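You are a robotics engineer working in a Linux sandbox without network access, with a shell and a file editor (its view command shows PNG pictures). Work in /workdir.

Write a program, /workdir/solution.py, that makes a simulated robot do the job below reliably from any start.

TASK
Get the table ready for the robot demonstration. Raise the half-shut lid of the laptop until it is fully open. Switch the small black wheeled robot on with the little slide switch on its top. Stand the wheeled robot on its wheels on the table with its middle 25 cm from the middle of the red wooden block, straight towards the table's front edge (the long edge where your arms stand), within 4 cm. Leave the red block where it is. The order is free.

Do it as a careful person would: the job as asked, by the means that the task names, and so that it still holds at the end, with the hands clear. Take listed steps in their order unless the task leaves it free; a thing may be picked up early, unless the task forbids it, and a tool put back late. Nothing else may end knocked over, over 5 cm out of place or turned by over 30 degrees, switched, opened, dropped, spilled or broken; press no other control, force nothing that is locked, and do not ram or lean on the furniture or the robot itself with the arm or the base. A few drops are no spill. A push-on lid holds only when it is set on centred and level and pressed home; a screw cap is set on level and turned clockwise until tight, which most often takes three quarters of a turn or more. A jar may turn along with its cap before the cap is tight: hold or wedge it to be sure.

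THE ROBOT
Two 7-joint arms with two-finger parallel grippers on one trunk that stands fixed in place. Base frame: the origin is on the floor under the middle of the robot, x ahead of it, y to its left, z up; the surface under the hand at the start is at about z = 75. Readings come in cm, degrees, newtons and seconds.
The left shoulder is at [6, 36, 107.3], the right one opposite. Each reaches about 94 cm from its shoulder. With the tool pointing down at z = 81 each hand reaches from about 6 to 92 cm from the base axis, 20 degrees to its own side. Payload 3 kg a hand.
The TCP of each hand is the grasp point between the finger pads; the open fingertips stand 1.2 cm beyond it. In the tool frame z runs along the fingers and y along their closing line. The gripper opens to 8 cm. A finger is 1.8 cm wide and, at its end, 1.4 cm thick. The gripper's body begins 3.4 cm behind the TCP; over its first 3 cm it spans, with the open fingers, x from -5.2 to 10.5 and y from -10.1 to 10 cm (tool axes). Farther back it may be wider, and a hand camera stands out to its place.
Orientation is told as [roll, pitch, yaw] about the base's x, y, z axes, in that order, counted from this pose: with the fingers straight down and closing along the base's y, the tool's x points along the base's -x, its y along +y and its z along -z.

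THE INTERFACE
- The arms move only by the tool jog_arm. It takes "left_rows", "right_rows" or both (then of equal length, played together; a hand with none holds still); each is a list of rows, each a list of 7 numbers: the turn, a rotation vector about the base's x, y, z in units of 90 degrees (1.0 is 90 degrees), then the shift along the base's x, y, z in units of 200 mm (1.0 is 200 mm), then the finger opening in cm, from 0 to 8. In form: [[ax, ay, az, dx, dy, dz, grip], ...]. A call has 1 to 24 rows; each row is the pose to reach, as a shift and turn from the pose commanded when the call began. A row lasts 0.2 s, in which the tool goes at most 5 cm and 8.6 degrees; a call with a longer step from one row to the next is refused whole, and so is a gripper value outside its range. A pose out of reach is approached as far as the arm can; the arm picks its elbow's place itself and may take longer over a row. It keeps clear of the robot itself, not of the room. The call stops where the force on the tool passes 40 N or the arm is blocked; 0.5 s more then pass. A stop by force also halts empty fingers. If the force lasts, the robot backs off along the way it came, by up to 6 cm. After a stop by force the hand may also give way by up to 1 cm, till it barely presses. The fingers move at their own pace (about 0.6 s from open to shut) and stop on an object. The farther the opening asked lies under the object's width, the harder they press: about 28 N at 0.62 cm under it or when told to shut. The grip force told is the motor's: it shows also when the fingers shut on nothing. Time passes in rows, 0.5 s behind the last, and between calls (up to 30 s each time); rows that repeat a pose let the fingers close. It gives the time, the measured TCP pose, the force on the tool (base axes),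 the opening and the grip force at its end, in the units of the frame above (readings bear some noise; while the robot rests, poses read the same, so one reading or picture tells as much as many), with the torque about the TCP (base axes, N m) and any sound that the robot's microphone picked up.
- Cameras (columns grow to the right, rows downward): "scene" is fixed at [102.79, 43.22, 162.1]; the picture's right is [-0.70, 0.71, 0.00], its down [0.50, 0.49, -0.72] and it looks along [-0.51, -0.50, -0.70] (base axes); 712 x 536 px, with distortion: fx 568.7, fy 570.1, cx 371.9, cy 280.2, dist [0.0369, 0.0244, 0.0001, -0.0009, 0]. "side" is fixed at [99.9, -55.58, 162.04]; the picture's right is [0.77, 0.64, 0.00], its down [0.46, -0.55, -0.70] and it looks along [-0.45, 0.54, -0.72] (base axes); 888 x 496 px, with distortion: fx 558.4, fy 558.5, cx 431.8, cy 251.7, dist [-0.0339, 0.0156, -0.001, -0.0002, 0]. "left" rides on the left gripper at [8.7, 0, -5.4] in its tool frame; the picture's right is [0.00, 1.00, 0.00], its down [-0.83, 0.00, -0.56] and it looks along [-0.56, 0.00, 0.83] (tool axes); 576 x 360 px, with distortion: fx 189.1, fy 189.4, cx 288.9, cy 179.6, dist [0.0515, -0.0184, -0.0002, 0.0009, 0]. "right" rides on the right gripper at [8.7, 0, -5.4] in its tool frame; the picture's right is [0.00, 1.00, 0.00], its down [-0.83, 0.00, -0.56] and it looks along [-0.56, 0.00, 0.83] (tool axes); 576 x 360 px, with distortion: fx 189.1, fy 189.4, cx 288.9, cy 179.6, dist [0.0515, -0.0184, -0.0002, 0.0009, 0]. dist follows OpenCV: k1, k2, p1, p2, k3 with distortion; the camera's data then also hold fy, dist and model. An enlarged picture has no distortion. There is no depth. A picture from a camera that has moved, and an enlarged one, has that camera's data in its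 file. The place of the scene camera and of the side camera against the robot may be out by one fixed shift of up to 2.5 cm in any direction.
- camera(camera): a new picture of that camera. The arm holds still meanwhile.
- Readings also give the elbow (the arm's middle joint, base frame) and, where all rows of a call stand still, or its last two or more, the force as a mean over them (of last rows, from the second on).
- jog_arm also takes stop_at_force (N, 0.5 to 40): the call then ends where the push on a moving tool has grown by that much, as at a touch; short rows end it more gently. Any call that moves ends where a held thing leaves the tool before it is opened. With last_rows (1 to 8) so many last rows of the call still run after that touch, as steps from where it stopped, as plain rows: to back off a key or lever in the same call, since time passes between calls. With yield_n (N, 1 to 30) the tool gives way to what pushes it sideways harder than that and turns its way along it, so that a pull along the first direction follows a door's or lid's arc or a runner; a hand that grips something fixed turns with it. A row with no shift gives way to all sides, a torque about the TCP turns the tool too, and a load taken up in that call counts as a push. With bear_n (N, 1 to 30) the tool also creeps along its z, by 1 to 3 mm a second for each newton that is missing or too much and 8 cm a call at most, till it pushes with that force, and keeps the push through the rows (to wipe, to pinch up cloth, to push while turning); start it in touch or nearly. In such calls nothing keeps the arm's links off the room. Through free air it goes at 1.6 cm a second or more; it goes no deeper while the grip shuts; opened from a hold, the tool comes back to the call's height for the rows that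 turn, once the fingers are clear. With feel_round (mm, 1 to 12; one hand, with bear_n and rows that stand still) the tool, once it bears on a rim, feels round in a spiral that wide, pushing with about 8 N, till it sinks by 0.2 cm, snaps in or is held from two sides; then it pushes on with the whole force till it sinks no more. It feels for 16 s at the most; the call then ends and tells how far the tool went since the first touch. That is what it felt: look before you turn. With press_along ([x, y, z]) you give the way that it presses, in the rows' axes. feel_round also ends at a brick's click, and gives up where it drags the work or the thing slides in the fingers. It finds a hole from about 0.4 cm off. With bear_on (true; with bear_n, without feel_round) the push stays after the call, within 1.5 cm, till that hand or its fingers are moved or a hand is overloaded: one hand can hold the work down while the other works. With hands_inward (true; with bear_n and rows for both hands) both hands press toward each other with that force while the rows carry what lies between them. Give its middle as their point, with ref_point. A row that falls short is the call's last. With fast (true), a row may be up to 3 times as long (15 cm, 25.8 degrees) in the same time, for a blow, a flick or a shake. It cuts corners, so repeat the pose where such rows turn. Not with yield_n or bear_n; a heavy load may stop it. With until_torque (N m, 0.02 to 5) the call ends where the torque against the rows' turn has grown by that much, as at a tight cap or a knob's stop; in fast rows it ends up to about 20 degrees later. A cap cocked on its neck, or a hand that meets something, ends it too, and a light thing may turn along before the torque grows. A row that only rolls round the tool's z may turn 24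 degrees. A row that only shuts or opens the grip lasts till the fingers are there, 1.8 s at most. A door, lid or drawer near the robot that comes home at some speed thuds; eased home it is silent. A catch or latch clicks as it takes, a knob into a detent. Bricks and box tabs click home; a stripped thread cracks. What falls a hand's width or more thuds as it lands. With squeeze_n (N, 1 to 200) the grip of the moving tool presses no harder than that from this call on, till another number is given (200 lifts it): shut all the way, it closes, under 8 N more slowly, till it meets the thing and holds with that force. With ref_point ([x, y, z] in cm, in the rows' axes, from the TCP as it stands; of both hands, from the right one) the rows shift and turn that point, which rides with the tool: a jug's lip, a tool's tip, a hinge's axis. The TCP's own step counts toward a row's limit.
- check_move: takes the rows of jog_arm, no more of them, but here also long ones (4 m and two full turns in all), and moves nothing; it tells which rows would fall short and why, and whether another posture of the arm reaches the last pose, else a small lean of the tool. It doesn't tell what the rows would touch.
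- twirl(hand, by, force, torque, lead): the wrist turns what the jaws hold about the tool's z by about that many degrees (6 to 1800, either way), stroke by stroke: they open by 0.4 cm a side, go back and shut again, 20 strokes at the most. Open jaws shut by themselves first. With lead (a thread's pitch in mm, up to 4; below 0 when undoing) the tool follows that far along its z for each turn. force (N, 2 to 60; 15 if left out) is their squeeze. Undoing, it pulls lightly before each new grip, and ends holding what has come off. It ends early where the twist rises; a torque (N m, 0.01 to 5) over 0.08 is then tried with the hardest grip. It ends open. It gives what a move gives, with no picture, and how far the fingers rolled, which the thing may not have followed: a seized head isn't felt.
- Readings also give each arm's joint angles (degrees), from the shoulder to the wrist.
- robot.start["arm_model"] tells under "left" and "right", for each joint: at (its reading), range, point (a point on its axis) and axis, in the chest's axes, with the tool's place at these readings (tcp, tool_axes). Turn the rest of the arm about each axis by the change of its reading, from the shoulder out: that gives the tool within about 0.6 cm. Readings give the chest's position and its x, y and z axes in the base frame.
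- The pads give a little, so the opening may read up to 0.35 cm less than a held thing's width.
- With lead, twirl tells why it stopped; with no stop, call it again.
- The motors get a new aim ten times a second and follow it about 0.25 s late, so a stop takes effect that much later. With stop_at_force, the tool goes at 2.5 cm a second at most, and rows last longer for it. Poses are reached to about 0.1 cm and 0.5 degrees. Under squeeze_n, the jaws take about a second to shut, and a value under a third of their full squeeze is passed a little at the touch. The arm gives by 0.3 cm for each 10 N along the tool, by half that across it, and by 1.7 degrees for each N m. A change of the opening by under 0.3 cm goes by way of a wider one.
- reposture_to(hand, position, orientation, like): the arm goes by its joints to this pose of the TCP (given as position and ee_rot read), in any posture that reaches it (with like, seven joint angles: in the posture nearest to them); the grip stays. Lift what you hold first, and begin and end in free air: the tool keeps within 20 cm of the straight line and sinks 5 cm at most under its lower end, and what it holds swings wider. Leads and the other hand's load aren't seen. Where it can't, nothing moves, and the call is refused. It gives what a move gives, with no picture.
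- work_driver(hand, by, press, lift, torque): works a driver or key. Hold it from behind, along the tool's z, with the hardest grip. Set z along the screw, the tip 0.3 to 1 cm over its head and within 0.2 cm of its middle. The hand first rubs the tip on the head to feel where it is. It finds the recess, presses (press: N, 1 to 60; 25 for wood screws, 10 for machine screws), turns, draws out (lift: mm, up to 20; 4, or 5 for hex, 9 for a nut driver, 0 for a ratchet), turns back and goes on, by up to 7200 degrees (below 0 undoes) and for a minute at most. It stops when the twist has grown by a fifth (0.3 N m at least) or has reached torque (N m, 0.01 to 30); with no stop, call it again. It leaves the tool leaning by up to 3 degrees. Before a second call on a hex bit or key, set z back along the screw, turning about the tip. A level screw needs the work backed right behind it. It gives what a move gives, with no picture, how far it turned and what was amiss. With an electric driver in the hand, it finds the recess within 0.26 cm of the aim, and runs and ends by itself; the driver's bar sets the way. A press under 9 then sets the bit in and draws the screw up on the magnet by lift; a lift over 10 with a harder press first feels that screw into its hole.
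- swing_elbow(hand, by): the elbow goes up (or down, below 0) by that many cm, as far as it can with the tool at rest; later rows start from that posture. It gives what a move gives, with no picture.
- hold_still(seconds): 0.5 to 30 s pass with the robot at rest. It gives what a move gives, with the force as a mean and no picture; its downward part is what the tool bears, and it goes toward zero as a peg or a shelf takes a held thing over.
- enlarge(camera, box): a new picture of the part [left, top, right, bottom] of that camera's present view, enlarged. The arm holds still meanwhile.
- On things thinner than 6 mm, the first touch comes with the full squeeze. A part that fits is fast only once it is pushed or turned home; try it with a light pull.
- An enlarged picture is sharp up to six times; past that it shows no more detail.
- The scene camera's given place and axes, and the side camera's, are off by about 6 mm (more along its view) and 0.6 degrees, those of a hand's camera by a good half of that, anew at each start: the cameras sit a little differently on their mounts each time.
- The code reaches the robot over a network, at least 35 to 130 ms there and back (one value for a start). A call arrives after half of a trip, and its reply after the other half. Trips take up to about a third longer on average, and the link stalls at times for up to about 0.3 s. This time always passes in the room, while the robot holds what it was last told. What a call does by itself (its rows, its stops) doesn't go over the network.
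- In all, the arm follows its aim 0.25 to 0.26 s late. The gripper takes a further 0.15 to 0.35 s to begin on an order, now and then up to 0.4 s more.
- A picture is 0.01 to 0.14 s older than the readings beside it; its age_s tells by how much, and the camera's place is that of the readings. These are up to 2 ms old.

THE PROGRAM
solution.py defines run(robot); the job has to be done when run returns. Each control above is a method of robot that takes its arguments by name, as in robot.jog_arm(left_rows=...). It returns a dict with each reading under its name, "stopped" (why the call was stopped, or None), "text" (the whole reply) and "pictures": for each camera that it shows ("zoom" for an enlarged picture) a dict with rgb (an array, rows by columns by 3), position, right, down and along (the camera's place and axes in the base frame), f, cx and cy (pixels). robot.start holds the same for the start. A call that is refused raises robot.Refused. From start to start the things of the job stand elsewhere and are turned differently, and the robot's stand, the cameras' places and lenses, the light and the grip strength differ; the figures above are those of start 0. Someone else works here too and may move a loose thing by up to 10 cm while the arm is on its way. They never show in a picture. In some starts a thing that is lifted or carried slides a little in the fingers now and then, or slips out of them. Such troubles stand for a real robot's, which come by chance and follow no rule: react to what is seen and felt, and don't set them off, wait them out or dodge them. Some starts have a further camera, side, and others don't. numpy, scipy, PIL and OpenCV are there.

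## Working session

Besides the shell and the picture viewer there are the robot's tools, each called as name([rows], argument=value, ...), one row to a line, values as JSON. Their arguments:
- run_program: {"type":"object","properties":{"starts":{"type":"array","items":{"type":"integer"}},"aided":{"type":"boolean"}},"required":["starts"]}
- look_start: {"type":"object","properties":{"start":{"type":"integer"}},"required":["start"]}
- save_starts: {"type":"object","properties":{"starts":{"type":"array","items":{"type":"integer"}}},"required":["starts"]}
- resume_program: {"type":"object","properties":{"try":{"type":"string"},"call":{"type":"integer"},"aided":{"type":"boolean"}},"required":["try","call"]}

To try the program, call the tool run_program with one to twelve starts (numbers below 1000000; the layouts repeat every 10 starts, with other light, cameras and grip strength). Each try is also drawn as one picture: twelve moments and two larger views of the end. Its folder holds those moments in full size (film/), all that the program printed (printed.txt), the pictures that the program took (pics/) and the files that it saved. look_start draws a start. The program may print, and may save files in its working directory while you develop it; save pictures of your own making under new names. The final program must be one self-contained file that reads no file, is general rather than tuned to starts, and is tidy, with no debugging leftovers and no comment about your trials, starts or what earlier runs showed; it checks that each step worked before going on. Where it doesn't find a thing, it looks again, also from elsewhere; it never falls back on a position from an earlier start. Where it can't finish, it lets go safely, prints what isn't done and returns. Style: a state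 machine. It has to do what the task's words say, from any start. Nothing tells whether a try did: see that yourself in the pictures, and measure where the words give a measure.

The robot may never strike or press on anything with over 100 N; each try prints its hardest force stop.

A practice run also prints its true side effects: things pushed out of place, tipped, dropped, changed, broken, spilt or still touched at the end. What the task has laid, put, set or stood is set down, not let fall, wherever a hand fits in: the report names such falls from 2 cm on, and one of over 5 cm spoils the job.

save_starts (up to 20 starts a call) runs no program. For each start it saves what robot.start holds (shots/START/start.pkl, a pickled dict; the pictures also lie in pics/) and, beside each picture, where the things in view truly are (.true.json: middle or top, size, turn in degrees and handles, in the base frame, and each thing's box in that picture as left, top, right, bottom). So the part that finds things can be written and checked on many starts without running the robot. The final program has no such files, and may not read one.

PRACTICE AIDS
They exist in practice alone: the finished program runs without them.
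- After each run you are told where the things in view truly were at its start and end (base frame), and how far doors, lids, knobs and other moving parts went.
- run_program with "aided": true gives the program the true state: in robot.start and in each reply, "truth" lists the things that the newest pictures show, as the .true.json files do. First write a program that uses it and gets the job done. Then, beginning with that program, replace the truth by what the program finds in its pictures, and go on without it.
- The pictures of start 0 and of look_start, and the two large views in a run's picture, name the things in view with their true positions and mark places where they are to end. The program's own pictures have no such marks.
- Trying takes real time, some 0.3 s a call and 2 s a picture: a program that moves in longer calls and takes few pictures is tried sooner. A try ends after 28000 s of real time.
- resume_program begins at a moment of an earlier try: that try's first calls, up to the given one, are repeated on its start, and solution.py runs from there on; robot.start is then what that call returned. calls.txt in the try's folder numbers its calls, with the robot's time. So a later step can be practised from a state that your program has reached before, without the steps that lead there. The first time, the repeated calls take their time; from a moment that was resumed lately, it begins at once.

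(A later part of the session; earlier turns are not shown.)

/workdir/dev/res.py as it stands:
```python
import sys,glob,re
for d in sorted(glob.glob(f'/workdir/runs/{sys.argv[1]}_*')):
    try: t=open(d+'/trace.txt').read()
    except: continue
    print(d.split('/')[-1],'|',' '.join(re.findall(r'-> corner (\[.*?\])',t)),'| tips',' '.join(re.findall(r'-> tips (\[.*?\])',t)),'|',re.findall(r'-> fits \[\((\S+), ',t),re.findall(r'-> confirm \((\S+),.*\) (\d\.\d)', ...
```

run_program(starts=[20,21,22,23,24,25,26,27,28,29,37,38])

```text
start 20: the program ran to its end; ended at 273 s after 183 calls; force stops 0; side effects: none; picture: runs/016_start20/film.png
truly, at the start (base frame, cm): laptop lid middle [85.7, -15.3, 83.4], turned to 35.0 degrees (shut 0.0, open 105.0); wheeled robot middle [54.0, -9.7, 81.4], turned -140.0 degrees; table middle [69.5, 40.0, 37.5], turned -90.0 degrees
truly, at the end (base frame, cm): laptop lid middle [98.7, -27.1, 84.6], turned to 130.0 degrees (shut 0.0, open 105.0); robot power switch middle [36.1, 17.6, 84.6], slid to 0.7 (shut 0.0, open 0.7); wheeled robot middle [34.5, 18.7, 81.4], turned -141.0 degrees; table middle [69.5, 40.0, 37.5], turned -90.0 degrees
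truly, parts that move: laptop lid turns from 0 (shut) to 105 (open) degrees: 35 at the start, 35 to 130 on the way, 130 at the end; right robot wheel turns from 0 (shut) to 360 (open) degrees: -0 at the start, -4.9 to -0 on the way, -4.9 at the end; left robot wheel turns from 0 (shut) to 360 (open) degrees: -0 at the start, -1.9 to 0.2 on the way, -1.9 at the end; trackpad slides from 0 (shut) to 1 (open) mm: -0 at the start, -0 to -0 on the way, -0 at the end; down arrow key slides from 0 (shut) to 2 (open) mm: -0 at the start, -0 to -0 on the way, -0 at the end; up arrow key slides from 0 (shut) to 2 (open) mm: -0 at the start, -0 to -0 on the way, -0 at the end; right arrow key slides from 0 (shut) to 2 (open) mm: -0 at the start, -0 to -0 on the way, -0 at the end; left arrow key slides from 0 (shut) to 2 (open) mm: -0 at the start, -0 to -0 on the way, -0 at the end
The table is ready.

start 21: the program ran to its end; ended at 334 s after 222 calls; force stops 0; side effects: none; picture: runs/016_start21/film.png
truly, at the start (base frame, cm): laptop lid middle [85.7, -20.3, 83.4], turned to 35.0 degrees (shut 0.0, open 105.0); wheeled robot middle [54.0, -14.7, 81.4], turned -140.0 degrees; table middle [69.5, 35.0, 37.5], turned -90.0 degrees; obstacle block middle [59.8, 22.3, 79.5], turned 0.0 degrees; right robot wheel middle [58.8, -17.5, 77.9], turned to -0.0 degrees (shut 0.0, open 360.0); left robot wheel middle [52.1, -9.4, 77.9], turned to -0.0 degrees (shut 0.0, open 360.0); right arrow key middle [75.7, -28.5, 76.2], slid to -0.0 (shut 0.0, open 0.2); down arrow key middle [77.0, -27.1, 76.2], slid to -0.0 (shut 0.0, open 0.2); second shift key middle [77.9, -28.9, 76.2], slid to -0.0 (shut 0.0, open 0.2); enter key middle [79.0, -30.6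, 76.2], slid to -0.0 (shut 0.0, open 0.2)
truly, at the end (base frame, cm): laptop lid middle [98.7, -32.1, 84.6], turned to 130.0 degrees (shut 0.0, open 105.0); robot power switch middle [36.6, 22.0, 84.6], slid to 0.7 (shut 0.0, open 0.7); wheeled robot middle [35.0, 23.1, 81.4], turned -142.0 degrees; table middle [69.5, 35.0, 37.5], turned -90.0 degrees
truly, parts that move: laptop lid turns from 0 (shut) to 105 (open) degrees: 35 at the start, 35 to 130 on the way, 130 at the end; right robot wheel turns from 0 (shut) to 360 (open) degrees: -0 at the start, -2.9 to 2.3 on the way, -2.9 at the end; left robot wheel turns from 0 (shut) to 360 (open) degrees: -0 at the start, -0 to 4.3 on the way, 1.5 at the end; right arrow key slides from 0 (shut) to 2 (open) mm: -0 at the start, -0 to -0 on the way, -0 at the end; down arrow key slides from 0 (shut) to 2 (open) mm: -0 at the start, -0 to -0 on the way, -0 at the end; second shift key slides from 0 (shut) to 2 (open) mm: -0 at the start, -0 to -0 on the way, -0 at the end; enter key slides from 0 (shut) to 2 (open) mm: -0 at the start, -0 to -0 on the way, -0 at the end; trackpad slides from 0 (shut) to 1 (open) mm: -0 at the start, -0 to -0 on the way, -0 at the end
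carry: the carry was stopped: stopped in row 6 (right hand): the force on the tool changed by as much as was asked; the commanded pose now lies on the row's line, as far along as the tool got
The table is ready.

start 22: the program ran to its end; ended at 289 s after 182 calls; force stops 0; side effects: none; picture: runs/016_start22/film.png
truly, at the start (base frame, cm): laptop lid middle [85.7, -10.3, 83.4], turned to 35.0 degrees (shut 0.0, open 105.0); robot power switch middle [55.1, -6.2, 84.6], slid to 0.0 (shut 0.0, open 0.7); wheeled robot middle [54.0, -4.7, 81.4], turned -140.0 degrees; table middle [69.5, 45.0, 37.5], turned -90.0 degrees; obstacle block middle [56.4, 26.4, 79.5], turned 0.0 degrees; left robot wheel middle [52.1, 0.6, 77.9], turned to -0.0 degrees (shut 0.0, open 360.0)
truly, at the end (base frame, cm): laptop lid middle [98.7, -22.1, 84.6], turned to 130.0 degrees (shut 0.0, open 105.0); robot power switch middle [34.0, 25.8, 84.6], slid to 0.7 (shut 0.0, open 0.7); wheeled robot middle [32.1, 25.5, 81.4], turned -97.0 degrees; table middle [69.5, 45.0, 37.5], turned -90.0 degrees
truly, parts that move: laptop lid turns from 0 (shut) to 105 (open) degrees: 35 at the start, 35 to 130 on the way, 130 at the end; robot power switch slides from 0 (shut) to 7 (open) mm: 0 at the start, 0 to 7 on the way, 7 at the end; left robot wheel turns from 0 (shut) to 360 (open) degrees: -0 at the start, -2.6 to 0.3 on the way, -2.6 at the end; right robot wheel turns from 0 (shut) to 360 (open) degrees: -0 at the start, -5.9 to 0.5 on the way, -5.8 at the end; trackpad slides from 0 (shut) to 1 (open) mm: -0 at the start, -0 to -0 on the way, -0 at the end; down arrow key slides from 0 (shut) to 2 (open) mm: -0 at the start, -0 to -0 on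 the way, -0 at the end; up arrow key slides from 0 (shut) to 2 (open) mm: -0 at the start, -0 to -0 on the way, -0 at the end; right arrow key slides from 0 (shut) to 2 (open) mm: -0 at the start, -0 to -0 on the way, -0 at the end
The table is ready.

start 23: the program ran to its end; ended at 284 s after 184 calls; force stops 0; side effects: none; picture: runs/016_start23/film.png
truly, at the start (base frame, cm): laptop lid middle [85.7, -15.3, 83.4], turned to 35.0 degrees (shut 0.0, open 105.0); robot power switch middle [55.1, -11.2, 84.6], slid to 0.0 (shut 0.0, open 0.7); wheeled robot middle [54.0, -9.7, 81.4], turned -140.0 degrees; table middle [69.5, 40.0, 37.5], turned -90.0 degrees; obstacle block middle [56.6, 27.1, 79.5], turned 0.0 degrees; left robot wheel middle [52.1, -4.4, 77.9], turned to -0.0 degrees (shut 0.0, open 360.0); right robot wheel middle [58.8, -12.5, 77.9], turned to -0.0 degrees (shut 0.0, open 360.0)
truly, at the end (base frame, cm): laptop lid middle [98.7, -27.1, 84.6], turned to 130.0 degrees (shut 0.0, open 105.0); robot power switch middle [34.1, 27.2, 84.6], slid to 0.7 (shut 0.0, open 0.7); wheeled robot middle [32.2, 26.8, 81.4], turned -96.0 degrees; table middle [69.5, 40.0, 37.5], turned -90.0 degrees
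truly, parts that move: laptop lid turns from 0 (shut) to 105 (open) degrees: 35 at the start, 35 to 130 on the way, 130 at the end; robot power switch slides from 0 (shut) to 7 (open) mm: 0 at the start, 0 to 7 on the way, 7 at the end; left robot wheel turns from 0 (shut) to 360 (open) degrees: -0 at the start, -0.8 to 0.9 on the way, -0.8 at the end; right robot wheel turns from 0 (shut) to 360 (open) degrees: -0 at the start, -1.6 to 0.7 on the way, -1.6 at the end; trackpad slides from 0 (shut) to 1 (open) mm: -0 at the start, -0 to -0 on the way, -0 at the end; down arrow key slides from 0 (shut) to 2 (open) mm: -0 at the start, -0 to -0 on the way, -0 at the end; up arrow key slides from 0 (shut) to 2 (open) mm: -0 at the start, -0 to -0 on the way, -0 at the end; right arrow key slides from 0 (shut) to 2 (open) mm: -0 at the start, -0 to -0 on the way, -0 at the end
The table is ready.

start 24: the program ran to its end; ended at 268 s after 179 calls; force stops 0; side effects: none; picture: runs/016_start24/film.png
truly, at the start (base frame, cm): laptop lid middle [85.7, -15.3, 83.4], turned to 35.0 degrees (shut 0.0, open 105.0); robot power switch middle [55.1, -11.2, 84.6], slid to 0.0 (shut 0.0, open 0.7); wheeled robot middle [54.0, -9.7, 81.4], turned -140.0 degrees; table middle [69.5, 40.0, 37.5], turned -90.0 degrees; obstacle block middle [61.8, 16.2, 79.5], turned 0.0 degrees
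truly, at the end (base frame, cm): laptop lid middle [98.7, -27.1, 84.6], turned to 130.0 degrees (shut 0.0, open 105.0); robot power switch middle [39.3, 15.6, 84.6], slid to 0.7 (shut 0.0, open 0.7); wheeled robot middle [37.7, 16.7, 81.4], turned -141.0 degrees; table middle [69.5, 40.0, 37.5], turned -90.0 degrees
truly, parts that move: laptop lid turns from 0 (shut) to 105 (open) degrees: 35 at the start, 35 to 130 on the way, 130 at the end; robot power switch slides from 0 (shut) to 7 (open) mm: 0 at the start, 0 to 7 on the way, 7 at the end; right robot wheel turns from 0 (shut) to 360 (open) degrees: -0 at the start, -1.4 to -0 on the way, -1.4 at the end; left robot wheel turns from 0 (shut) to 360 (open) degrees: -0 at the start, -0.2 to 0.4 on the way, -0.1 at the end; trackpad slides from 0 (shut) to 1 (open) mm: -0 at the start, -0 to -0 on the way, -0 at the end; down arrow key slides from 0 (shut) to 2 (open) mm: -0 at the start, -0 to -0 on the way, -0 at the end; up arrow key slides from 0 (shut) to 2 (open) mm: -0 at the start, -0 to -0 on the way, -0 at the end; right arrow key slides from 0 (shut) to 2 (open) mm: -0 at the start, -0 to -0 on the way, -0 at the end
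The table is ready.

start 25: the program ran to its end; ended at 397 s after 251 calls; force stops 0; side effects: none; picture: runs/016_start25/film.png
truly, at the start (base frame, cm): laptop lid middle [85.7, -15.3, 83.4], turned to 35.0 degrees (shut 0.0, open 105.0); wheeled robot middle [54.0, -9.7, 81.4], turned -140.0 degrees; table middle [69.5, 40.0, 37.5], turned -90.0 degrees; obstacle block middle [62.2, 17.9, 79.5], turned 0.0 degrees; right robot wheel middle [58.8, -12.5, 77.9], turned to -0.0 degrees (shut 0.0, open 360.0); right arrow key middle [75.7, -23.5, 76.2], slid to -0.0 (shut 0.0, open 0.2); down arrow key middle [77.0, -22.1, 76.2], slid to -0.0 (shut 0.0, open 0.2); second shift key middle [77.9, -23.9, 76.2], slid to -0.0 (shut 0.0, open 0.2); enter key middle [79.0, -25.6, 76.2], slid to -0.0 (shut 0.0, open 0.2); up arrow key middle [78.3, -20.7, 76.2], slid to -0.0 (shut 0.0, open 0.2)
truly, at the end (base frame, cm): laptop lid middle [98.7, -27.1, 84.6], turned to 130.0 degrees (shut 0.0, open 105.0); robot power switch middle [39.5, 17.6, 84.6], slid to 0.7 (shut 0.0, open 0.7); wheeled robot middle [37.9, 18.6, 81.4], turned -140.0 degrees; table middle [69.5, 40.0, 37.5], turned -90.0 degrees
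truly, parts that move: laptop lid turns from 0 (shut) to 105 (open) degrees: 35 at the start, 35 to 130 on the way, 130 at the end; right robot wheel turns from 0 (shut) to 360 (open) degrees: -0 at the start, -0.4 to 8.3 on the way, 7.9 at the end; right arrow key slides from 0 (shut) to 2 (open) mm: -0 at the start, -0 to -0 on the way, -0 at the end; down arrow key slides from 0 (shut) to 2 (open) mm: -0 at the start, -0 to -0 on the way, -0 at the end; second shift key slides from 0 (shut) to 2 (open) mm: -0 at the start, -0 to -0 on the way, -0 at the end; enter key slides from 0 (shut) to 2 (open) mm: -0 at the start, -0 to -0 on the way, -0 at the end; up arrow key slides from 0 (shut) to 2 (open) mm: -0 at the start, -0 to -0 on the way, -0 at the end; left robot wheel turns from 0 (shut) to 360 (open) degrees: -0 at the start, -0.2 to 15.7 on the way, 15.7 at the end
carry: the carry was stopped: stopped in row 6 (right hand): the force on the tool changed by as much as was asked; the commanded pose now lies on the row's line, as far along as the tool got
carry: the wheeled robot has slipped in the fingers
The table is ready.

start 26: the program ran to its end; ended at 323 s after 217 calls; force stops 0; side effects: none; picture: runs/016_start26/film.png
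truly, at the start (base frame, cm): laptop lid middle [85.7, -20.3, 83.4], turned to 35.0 degrees (shut 0.0, open 105.0); wheeled robot middle [54.0, -14.7, 81.4], turned -140.0 degrees; table middle [69.5, 35.0, 37.5], turned -90.0 degrees; left robot wheel middle [52.1, -9.4, 77.9], turned to -0.0 degrees (shut 0.0, open 360.0); right robot wheel middle [58.8, -17.5, 77.9], turned to -0.0 degrees (shut 0.0, open 360.0)
truly, at the end (base frame, cm): laptop lid middle [98.7, -32.1, 84.6], turned to 130.0 degrees (shut 0.0, open 105.0); robot power switch middle [40.6, 10.5, 84.6], slid to 0.7 (shut 0.0, open 0.7); wheeled robot middle [39.0, 11.6, 81.4], turned -141.0 degrees; table middle [69.5, 35.0, 37.5], turned -90.0 degrees
truly, parts that move: laptop lid turns from 0 (shut) to 105 (open) degrees: 35 at the start, 35 to 130 on the way, 130 at the end; left robot wheel turns from 0 (shut) to 360 (open) degrees: -0 at the start, -0 to 5.8 on the way, 4 at the end; right robot wheel turns from 0 (shut) to 360 (open) degrees: -0 at the start, -0.2 to 6.6 on the way, 1.4 at the end; trackpad slides from 0 (shut) to 1 (open) mm: -0 at the start, -0 to -0 on the way, -0 at the end; down arrow key slides from 0 (shut) to 2 (open) mm: -0 at the start, -0 to -0 on the way, -0 at the end; up arrow key slides from 0 (shut) to 2 (open) mm: -0 at the start, -0 to -0 on the way, -0 at the end; right arrow key slides from 0 (shut) to 2 (open) mm: -0 at the start, -0 to -0 on the way, -0 at the end; left arrow key slides from 0 (shut) to 2 (open) mm: -0 at the start, -0 to -0 on the way, -0 at the end
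carry: the carry was stopped: stopped in row 6 (right hand): the force on the tool changed by as much as was asked; the commanded pose now lies on the row's line, as far along as the tool got
The table is ready.

start 27: the program ran to its end; ended at 279 s after 186 calls; force stops 0; side effects: none; picture: runs/016_start27/film.png
truly, at the start (base frame, cm): laptop lid middle [85.7, -20.3, 83.4], turned to 35.0 degrees (shut 0.0, open 105.0); robot power switch middle [55.1, -16.2, 84.6], slid to 0.0 (shut 0.0, open 0.7); wheeled robot middle [54.0, -14.7, 81.4], turned -140.0 degrees; table middle [69.5, 35.0, 37.5], turned -90.0 degrees; obstacle block middle [58.4, 20.4, 79.5], turned 0.0 degrees
truly, at the end (base frame, cm): laptop lid middle [98.7, -32.1, 84.6], turned to 130.0 degrees (shut 0.0, open 105.0); robot power switch middle [35.4, 20.0, 84.6], slid to 0.7 (shut 0.0, open 0.7); wheeled robot middle [33.8, 21.1, 81.4], turned -141.0 degrees; table middle [69.5, 35.0, 37.5], turned -90.0 degrees
truly, parts that move: laptop lid turns from 0 (shut) to 105 (open) degrees: 35 at the start, 35 to 130 on the way, 130 at the end; robot power switch slides from 0 (shut) to 7 (open) mm: 0 at the start, 0 to 7 on the way, 7 at the end; right robot wheel turns from 0 (shut) to 360 (open) degrees: -0 at the start, -1 to 0.7 on the way, -1 at the end; left robot wheel turns from 0 (shut) to 360 (open) degrees: -0 at the start, -0.2 to 1.3 on the way, 0.2 at the end; trackpad slides from 0 (shut) to 1 (open) mm: -0 at the start, -0 to -0 on the way, -0 at the end; down arrow key slides from 0 (shut) to 2 (open) mm: -0 at the start, -0 to -0 on the way, -0 at the end; up arrow key slides from 0 (shut) to 2 (open) mm: -0 at the start,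 -0 to -0 on the way, -0 at the end; right arrow key slides from 0 (shut) to 2 (open) mm: -0 at the start, -0 to -0 on the way, -0 at the end
The table is ready.

start 28: the program ran to its end; ended at 212 s after 156 calls; force stops 0; side effects: none; picture: runs/016_start28/film.png
truly, at the start (base frame, cm): laptop lid middle [85.7, -5.3, 83.4], turned to 35.0 degrees (shut 0.0, open 105.0); robot power switch middle [55.1, -1.2, 84.6], slid to 0.0 (shut 0.0, open 0.7); wheeled robot middle [54.0, 0.3, 81.4], turned -140.0 degrees; table middle [69.5, 50.0, 37.5], turned -90.0 degrees; obstacle block middle [57.9, 25.1, 79.5], turned 0.0 degrees; left robot wheel middle [52.1, 5.6, 77.9], turned to -0.0 degrees (shut 0.0, open 360.0)
truly, at the end (base frame, cm): laptop lid middle [98.7, -17.1, 84.6], turned to 130.0 degrees (shut 0.0, open 105.0); robot power switch middle [34.6, 23.3, 84.6], slid to 0.0 (shut 0.0, open 0.7); wheeled robot middle [33.6, 24.8, 81.4], turned -140.0 degrees; table middle [69.5, 50.0, 37.5], turned -90.0 degrees; left robot wheel middle [31.6, 30.1, 77.9], turned to 1.1 degrees (shut 0.0, open 360.0); right robot wheel middle [38.4, 22.0, 77.9], turned to 1.7 degrees (shut 0.0, open 360.0); obstacle block middle [57.9, 25.1, 79.5], turned 0.0 degrees
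truly, parts that move: laptop lid turns from 0 (shut) to 105 (open) degrees: 35 at the start, 35 to 130 on the way, 130 at the end; robot power switch slides from 0 (shut) to 7 (open) mm: 0 at the start, 0 to 0 on the way, 0 at the end; left robot wheel turns from 0 (shut) to 360 (open) degrees: -0 at the start, -0.3 to 1.1 on the way, 1.1 at the end; right robot wheel turns from 0 (shut) to 360 (open) degrees: -0 at the start, -0 to 1.7 on the way, 1.7 at the end; trackpad slides from 0 (shut) to 1 (open) mm: -0 at the start, -0 to -0 on the way, -0 at the end; down arrow key slides from 0 (shut) to 2 (open) mm: -0 at the start, -0 to -0 on the way, -0 at the end; up arrow key slides from 0 (shut) to 2 (open) mm: -0 at the start, -0 to -0 on the way, -0 at the end; right arrow key slides from 0 (shut) to 2 (open) mm: -0 at the start, -0 to -0 on the way, -0 at the end
look_at_rover: the wheeled robot could not be made out
survey: the left hand was held up on its way
survey: the left hand was held up on its way
survey: the left hand was held up on its way
survey: the left hand was held up on its way
look_at_laptop: the left hand was held up on its way
look_at_laptop: the left hand was held up on its way
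look_at_laptop: the left hand was held up on its way
look_at_laptop: the left hand was held up on its way
look_at_laptop: the left hand was held up on its way
look_at_laptop: the left hand was held up on its way
look_at_block: the red block is not where it was expected
Not done: the wheeled robot is not known to be switched on; the wheeled robot is not known to stand at its place.
finish: the left hand was held up on its way

start 29: the program ran to its end; ended at 392 s after 256 calls; force stops 0; side effects: none; picture: runs/016_start29/film.png
truly, at the start (base frame, cm): laptop lid middle [85.7, -15.3, 83.4], turned to 35.0 degrees (shut 0.0, open 105.0); wheeled robot middle [54.0, -9.7, 81.4], turned -140.0 degrees; table middle [69.5, 40.0, 37.5], turned -90.0 degrees; obstacle block middle [61.1, 22.8, 79.5], turned 0.0 degrees; right robot wheel middle [58.8, -12.5, 77.9], turned to -0.0 degrees (shut 0.0, open 360.0)
truly, at the end (base frame, cm): laptop lid middle [98.7, -27.1, 84.6], turned to 130.0 degrees (shut 0.0, open 105.0); robot power switch middle [38.1, 21.9, 84.6], slid to 0.7 (shut 0.0, open 0.7); wheeled robot middle [36.5, 23.0, 81.4], turned -141.0 degrees; table middle [69.5, 40.0, 37.5], turned -90.0 degrees
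truly, parts that move: laptop lid turns from 0 (shut) to 105 (open) degrees: 35 at the start, 35 to 130 on the way, 130 at the end; right robot wheel turns from 0 (shut) to 360 (open) degrees: -0 at the start, -0 to 8.5 on the way, 6.3 at the end; left robot wheel turns from 0 (shut) to 360 (open) degrees: -0 at the start, -0 to 5.1 on the way, 3.7 at the end; trackpad slides from 0 (shut) to 1 (open) mm: -0 at the start, -0 to -0 on the way, -0 at the end; down arrow key slides from 0 (shut) to 2 (open) mm: -0 at the start, -0 to -0 on the way, -0 at the end; up arrow key slides from 0 (shut) to 2 (open) mm: -0 at the start, -0 to -0 on the way, -0 at the end; right arrow key slides from 0 (shut) to 2 (open) mm: -0 at the start, -0 to -0 on the way, -0 at the end; left arrow key slides from 0 (shut) to 2 (open) mm: -0 at the start, -0 to -0 on the way, -0 at the end
carry: the carry was stopped: stopped in row 6 (left hand): the force on the tool changed by as much as was asked; the commanded pose now lies on the row's line, as far along as the tool got
carry: the wheeled robot has slipped in the fingers
The table is ready.

start 37: the program ran to its end; ended at 280 s after 183 calls; force stops 0; side effects: none; picture: runs/016_start37/film.png
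truly, at the start (base frame, cm): laptop lid middle [85.7, -20.3, 83.4], turned to 35.0 degrees (shut 0.0, open 105.0); robot power switch middle [55.1, -16.2, 84.6], slid to 0.0 (shut 0.0, open 0.7); wheeled robot middle [54.0, -14.7, 81.4], turned -140.0 degrees; table middle [69.5, 35.0, 37.5], turned -90.0 degrees; obstacle block middle [58.4, 20.4, 79.5], turned 0.0 degrees; right robot wheel middle [58.8, -17.5, 77.9], turned to -0.0 degrees (shut 0.0, open 360.0); right arrow key middle [75.7, -28.5, 76.2], slid to -0.0 (shut 0.0, open 0.2); down arrow key middle [77.0, -27.1, 76.2], slid to -0.0 (shut 0.0, open 0.2); second shift key middle [77.9, -28.9, 76.2], slid to -0.0 (shut 0.0, open 0.2); enter key middle [79.0, -30.6, 76.2], slid to -0.0 (shut 0.0, open 0.2); backslash key middle [79.9, -32.4, 76.2], slid to -0.0 (shut 0.0, open 0.2); up arrow key middle [78.3, -25.7, 76.2], slid to -0.0 (shut 0.0, open 0.2); left robot wheel middle [52.1, -9.4, 77.9], turned to -0.0 degrees (shut 0.0, open 360.0); slash key middle [80.0, -26.6, 76.2], slid to -0.0 (shut 0.0, open 0.2); close bracket key middle [81.2, -31.0, 76.2], slid to -0.0 (shut 0.0, open 0.2); quote key middle [80.7, -28.6, 76.2], slid to -0.0 (shut 0.0, open 0.2)
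truly, at the end (base frame, cm): laptop lid middle [98.7, -32.1, 84.6], turned to 130.0 degrees (shut 0.0, open 105.0); robot power switch middle [35.8, 19.9, 84.6], slid to 0.7 (shut 0.0, open 0.7); wheeled robot middle [34.2, 21.0, 81.4], turned -141.0 degrees; table middle [69.5, 35.0, 37.5], turned -90.0 degrees
truly, parts that move: laptop lid turns from 0 (shut) to 105 (open) degrees: 35 at the start, 35 to 130 on the way, 130 at the end; robot power switch slides from 0 (shut) to 7 (open) mm: 0 at the start, 0 to 7 on the way, 7 at the end; right robot wheel turns from 0 (shut) to 360 (open) degrees: -0 at the start, -1.3 to 0.6 on the way, -1.3 at the end; right arrow key slides from 0 (shut) to 2 (open) mm: -0 at the start, -0 to -0 on the way, -0 at the end; down arrow key slides from 0 (shut) to 2 (open) mm: -0 at the start, -0 to -0 on the way, -0 at the end; second shift key slides from 0 (shut) to 2 (open) mm: -0 at the start, -0 to -0 on the way, -0 at the end; enter key slides from 0 (shut) to 2 (open) mm: -0 at the start, -0 to -0 on the way, -0 at the end; backslash key slides from 0 (shut) to 2 (open) mm: -0 at the start, -0 to -0 on the way, -0 at the end
The table is ready.

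start 38: the program ran to its end; ended at 212 s after 160 calls; force stops 0; side effects: none; picture: runs/016_start38/film.png
truly, at the start (base frame, cm): laptop lid middle [85.7, -5.3, 83.4], turned to 35.0 degrees (shut 0.0, open 105.0); robot power switch middle [55.1, -1.2, 84.6], slid to 0.0 (shut 0.0, open 0.7); wheeled robot middle [54.0, 0.3, 81.4], turned -140.0 degrees; table middle [69.5, 50.0, 37.5], turned -90.0 degrees; obstacle block middle [57.9, 25.1, 79.5], turned 0.0 degrees; right robot wheel middle [58.8, -2.5, 77.9], turned to -0.0 degrees (shut 0.0, open 360.0); right arrow key middle [75.7, -13.5, 76.2], slid to -0.0 (shut 0.0, open 0.2); down arrow key middle [77.0, -12.1, 76.2], slid to -0.0 (shut 0.0, open 0.2); second shift key middle [77.9, -13.9, 76.2], slid to -0.0 (shut 0.0, open 0.2); enter key middle [79.0, -15.6, 76.2], slid to -0.0 (shut 0.0, open 0.2); up arrow key middle [78.3, -10.7, 76.2], slid to -0.0 (shut 0.0, open 0.2)
truly, at the end (base frame, cm): laptop lid middle [98.7, -17.1, 84.6], turned to 130.0 degrees (shut 0.0, open 105.0); robot power switch middle [34.2, 23.9, 84.6], slid to 0.0 (shut 0.0, open 0.7); wheeled robot middle [33.2, 25.4, 81.4], turned -140.0 degrees; table middle [69.5, 50.0, 37.5], turned -90.0 degrees; left robot wheel middle [31.2, 30.7, 77.9], turned to 2.1 degrees (shut 0.0, open 360.0); right robot wheel middle [38.0, 22.6, 77.9], turned to 1.0 degrees (shut 0.0, open 360.0); obstacle block middle [57.9, 25.1, 79.5], turned 0.0 degrees
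truly, parts that move: laptop lid turns from 0 (shut) to 105 (open) degrees: 35 at the start, 35 to 130 on the way, 130 at the end; robot power switch slides from 0 (shut) to 7 (open) mm: 0 at the start, 0 to 0 on the way, 0 at the end; right robot wheel turns from 0 (shut) to 360 (open) degrees: -0 at the start, -0 to 1 on the way, 1 at the end; right arrow key slides from 0 (shut) to 2 (open) mm: -0 at the start, -0 to -0 on the way, -0 at the end; down arrow key slides from 0 (shut) to 2 (open) mm: -0 at the start, -0 to -0 on the way, -0 at the end; second shift key slides from 0 (shut) to 2 (open) mm: -0 at the start, -0 to -0 on the way, -0 at the end; enter key slides from 0 (shut) to 2 (open) mm: -0 at the start, -0 to -0 on the way, -0 at the end; up arrow key slides from 0 (shut) to 2 (open) mm: -0 at the start, -0 to -0 on the way, -0 at the end
look_at_rover: the wheeled robot could not be made out
survey: the left hand was held up on its way
survey: the left hand was held up on its way
survey: the left hand was held up on its way
survey: the left hand was held up on its way
look_at_laptop: the left hand was held up on its way
look_at_laptop: the left hand was held up on its way
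look_at_laptop: the left hand was held up on its way
look_at_laptop: the left hand was held up on its way
look_at_laptop: the left hand was held up on its way
look_at_laptop: the left hand was held up on its way
look_at_block: the red block is not where it was expected
Not done: the wheeled robot is not known to be switched on; the wheeled robot is not known to stand at its place.
finish: the left hand was held up on its way
```

```bash
cd /workdir; python dev/res.py 016
```

```text
016_start20 | [-0.71 -1.8   9.69] | tips [0.64 0.31 8.01] | ['28.0', '29.0', '26.0'] [('24.0', '0.4')] lid ['34.9', '133.3', '133.9'] stops 2 []
016_start21 | [-0.8  -1.89  9.62] | tips [0.42 0.31 7.95] [0.58 0.43 8.  ] | ['27.5', '26.0', '22.0'] [('28.0', '0.7')] lid ['34.8', '133.3', '134.4'] stops 3 []
016_start22 | [-0.7  -1.86  9.84] | tips [0.63 0.31 7.9 ] | ['28.0', '23.5', '25.0'] [('28.0', '0.6')] lid ['35.1', '133.7', '133.8'] stops 3 []
016_start23 | [-0.74 -1.74  9.65] | tips [0.55 0.27 7.98] | ['28.0', '24.0', '25.0'] [('26.0', '0.5')] lid ['34.8', '133.5', '132.3'] stops 2 []
016_start24 | [-0.68 -1.75  9.62] | tips [0.54 0.28 8.03] | ['28.0', '25.0', '26.0'] [('28.0', '0.4')] lid ['34.8', '134.0', '134.2'] stops 2 []
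016_start25 | [-0.54 -1.83  9.67] | tips [0.53 0.2  8.08] [0.52 0.39 8.13] [0.62 0.28 7.94] | ['28.5', '29.5', '26.0'] [('28.0', '0.7')] lid ['35.0', '132.6', '133.6'] stops 3 []
016_start26 | [-0.69 -1.81  9.72] | tips [0.6  0.28 7.95] [0.54 0.32 7.99] | ['27.5', '28.0', '30.0'] [('28.0', '0.7')] lid ['34.8', '133.5', '133.9'] stops 2 []
016_start27 | [-0.68 -1.89  9.63] | tips [0.56 0.3  7.98] | ['27.5', '24.5', '24.0'] [('28.0', '0.6')] lid ['35.0', '134.4', '135.0'] stops 1 []
016_start28 |  | tips [0.6  0.32 7.89] | ['28.0', '28.0'] [('28.0', '0.5')] lid ['35.3', '131.9', '131.9', '131.9', '131.9', '131.9', '131.9', '131.9'] stops 2 ['the wheeled robot could not be made out', 'the left hand was held up on its way', 'the left hand was held up on its way', 'the left hand was held up on its way', 'the left hand was held up on its way', 'the left hand was held up on its way', 'the left hand was held up on its way', 'the left hand was held up on its way', 'the left hand was held up on its way', 'the left hand was held up on its way', 'the left hand was held up on its way', 'the red block is not where it was expected', 'the left hand was held up on its way']
016_start29 | [-0.67 -1.79  9.72] | tips [0.56 0.26 7.87] [0.66 0.28 8.03] [0.63 0.34 8.03] | ['28.0', '28.5', '27.0'] [('28.0', '0.4')] lid ['34.8', '132.7', '132.4'] stops 3 []
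016_start37 | [-0.62 -1.78  9.67] | tips [0.61 0.11 7.91] | ['27.0', '25.0', '26.0'] [('28.0', '0.3')] lid ['34.8', '134.5', '134.1'] stops 2 []
016_start38 |  | tips [0.67 0.3  8.06] | ['27.5', '26.0'] [('30.0', '0.5')] lid ['35.3', '133.0', '133.0', '133.0', '133.0', '133.0', '133.0', '133.0'] stops 2 ['the wheeled robot could not be made out', 'the left hand was held up on its way', 'the left hand was held up on its way', 'the left hand was held up on its way', 'the left hand was held up on its way', 'the left hand was held up on its way', 'the left hand was held up on its way', 'the left hand was held up on its way', 'the left hand was held up on its way', 'the left hand was held up on its way', 'the left hand was held up on its way', 'the red block is not where it was expected', 'the left hand was held up on its way']
```

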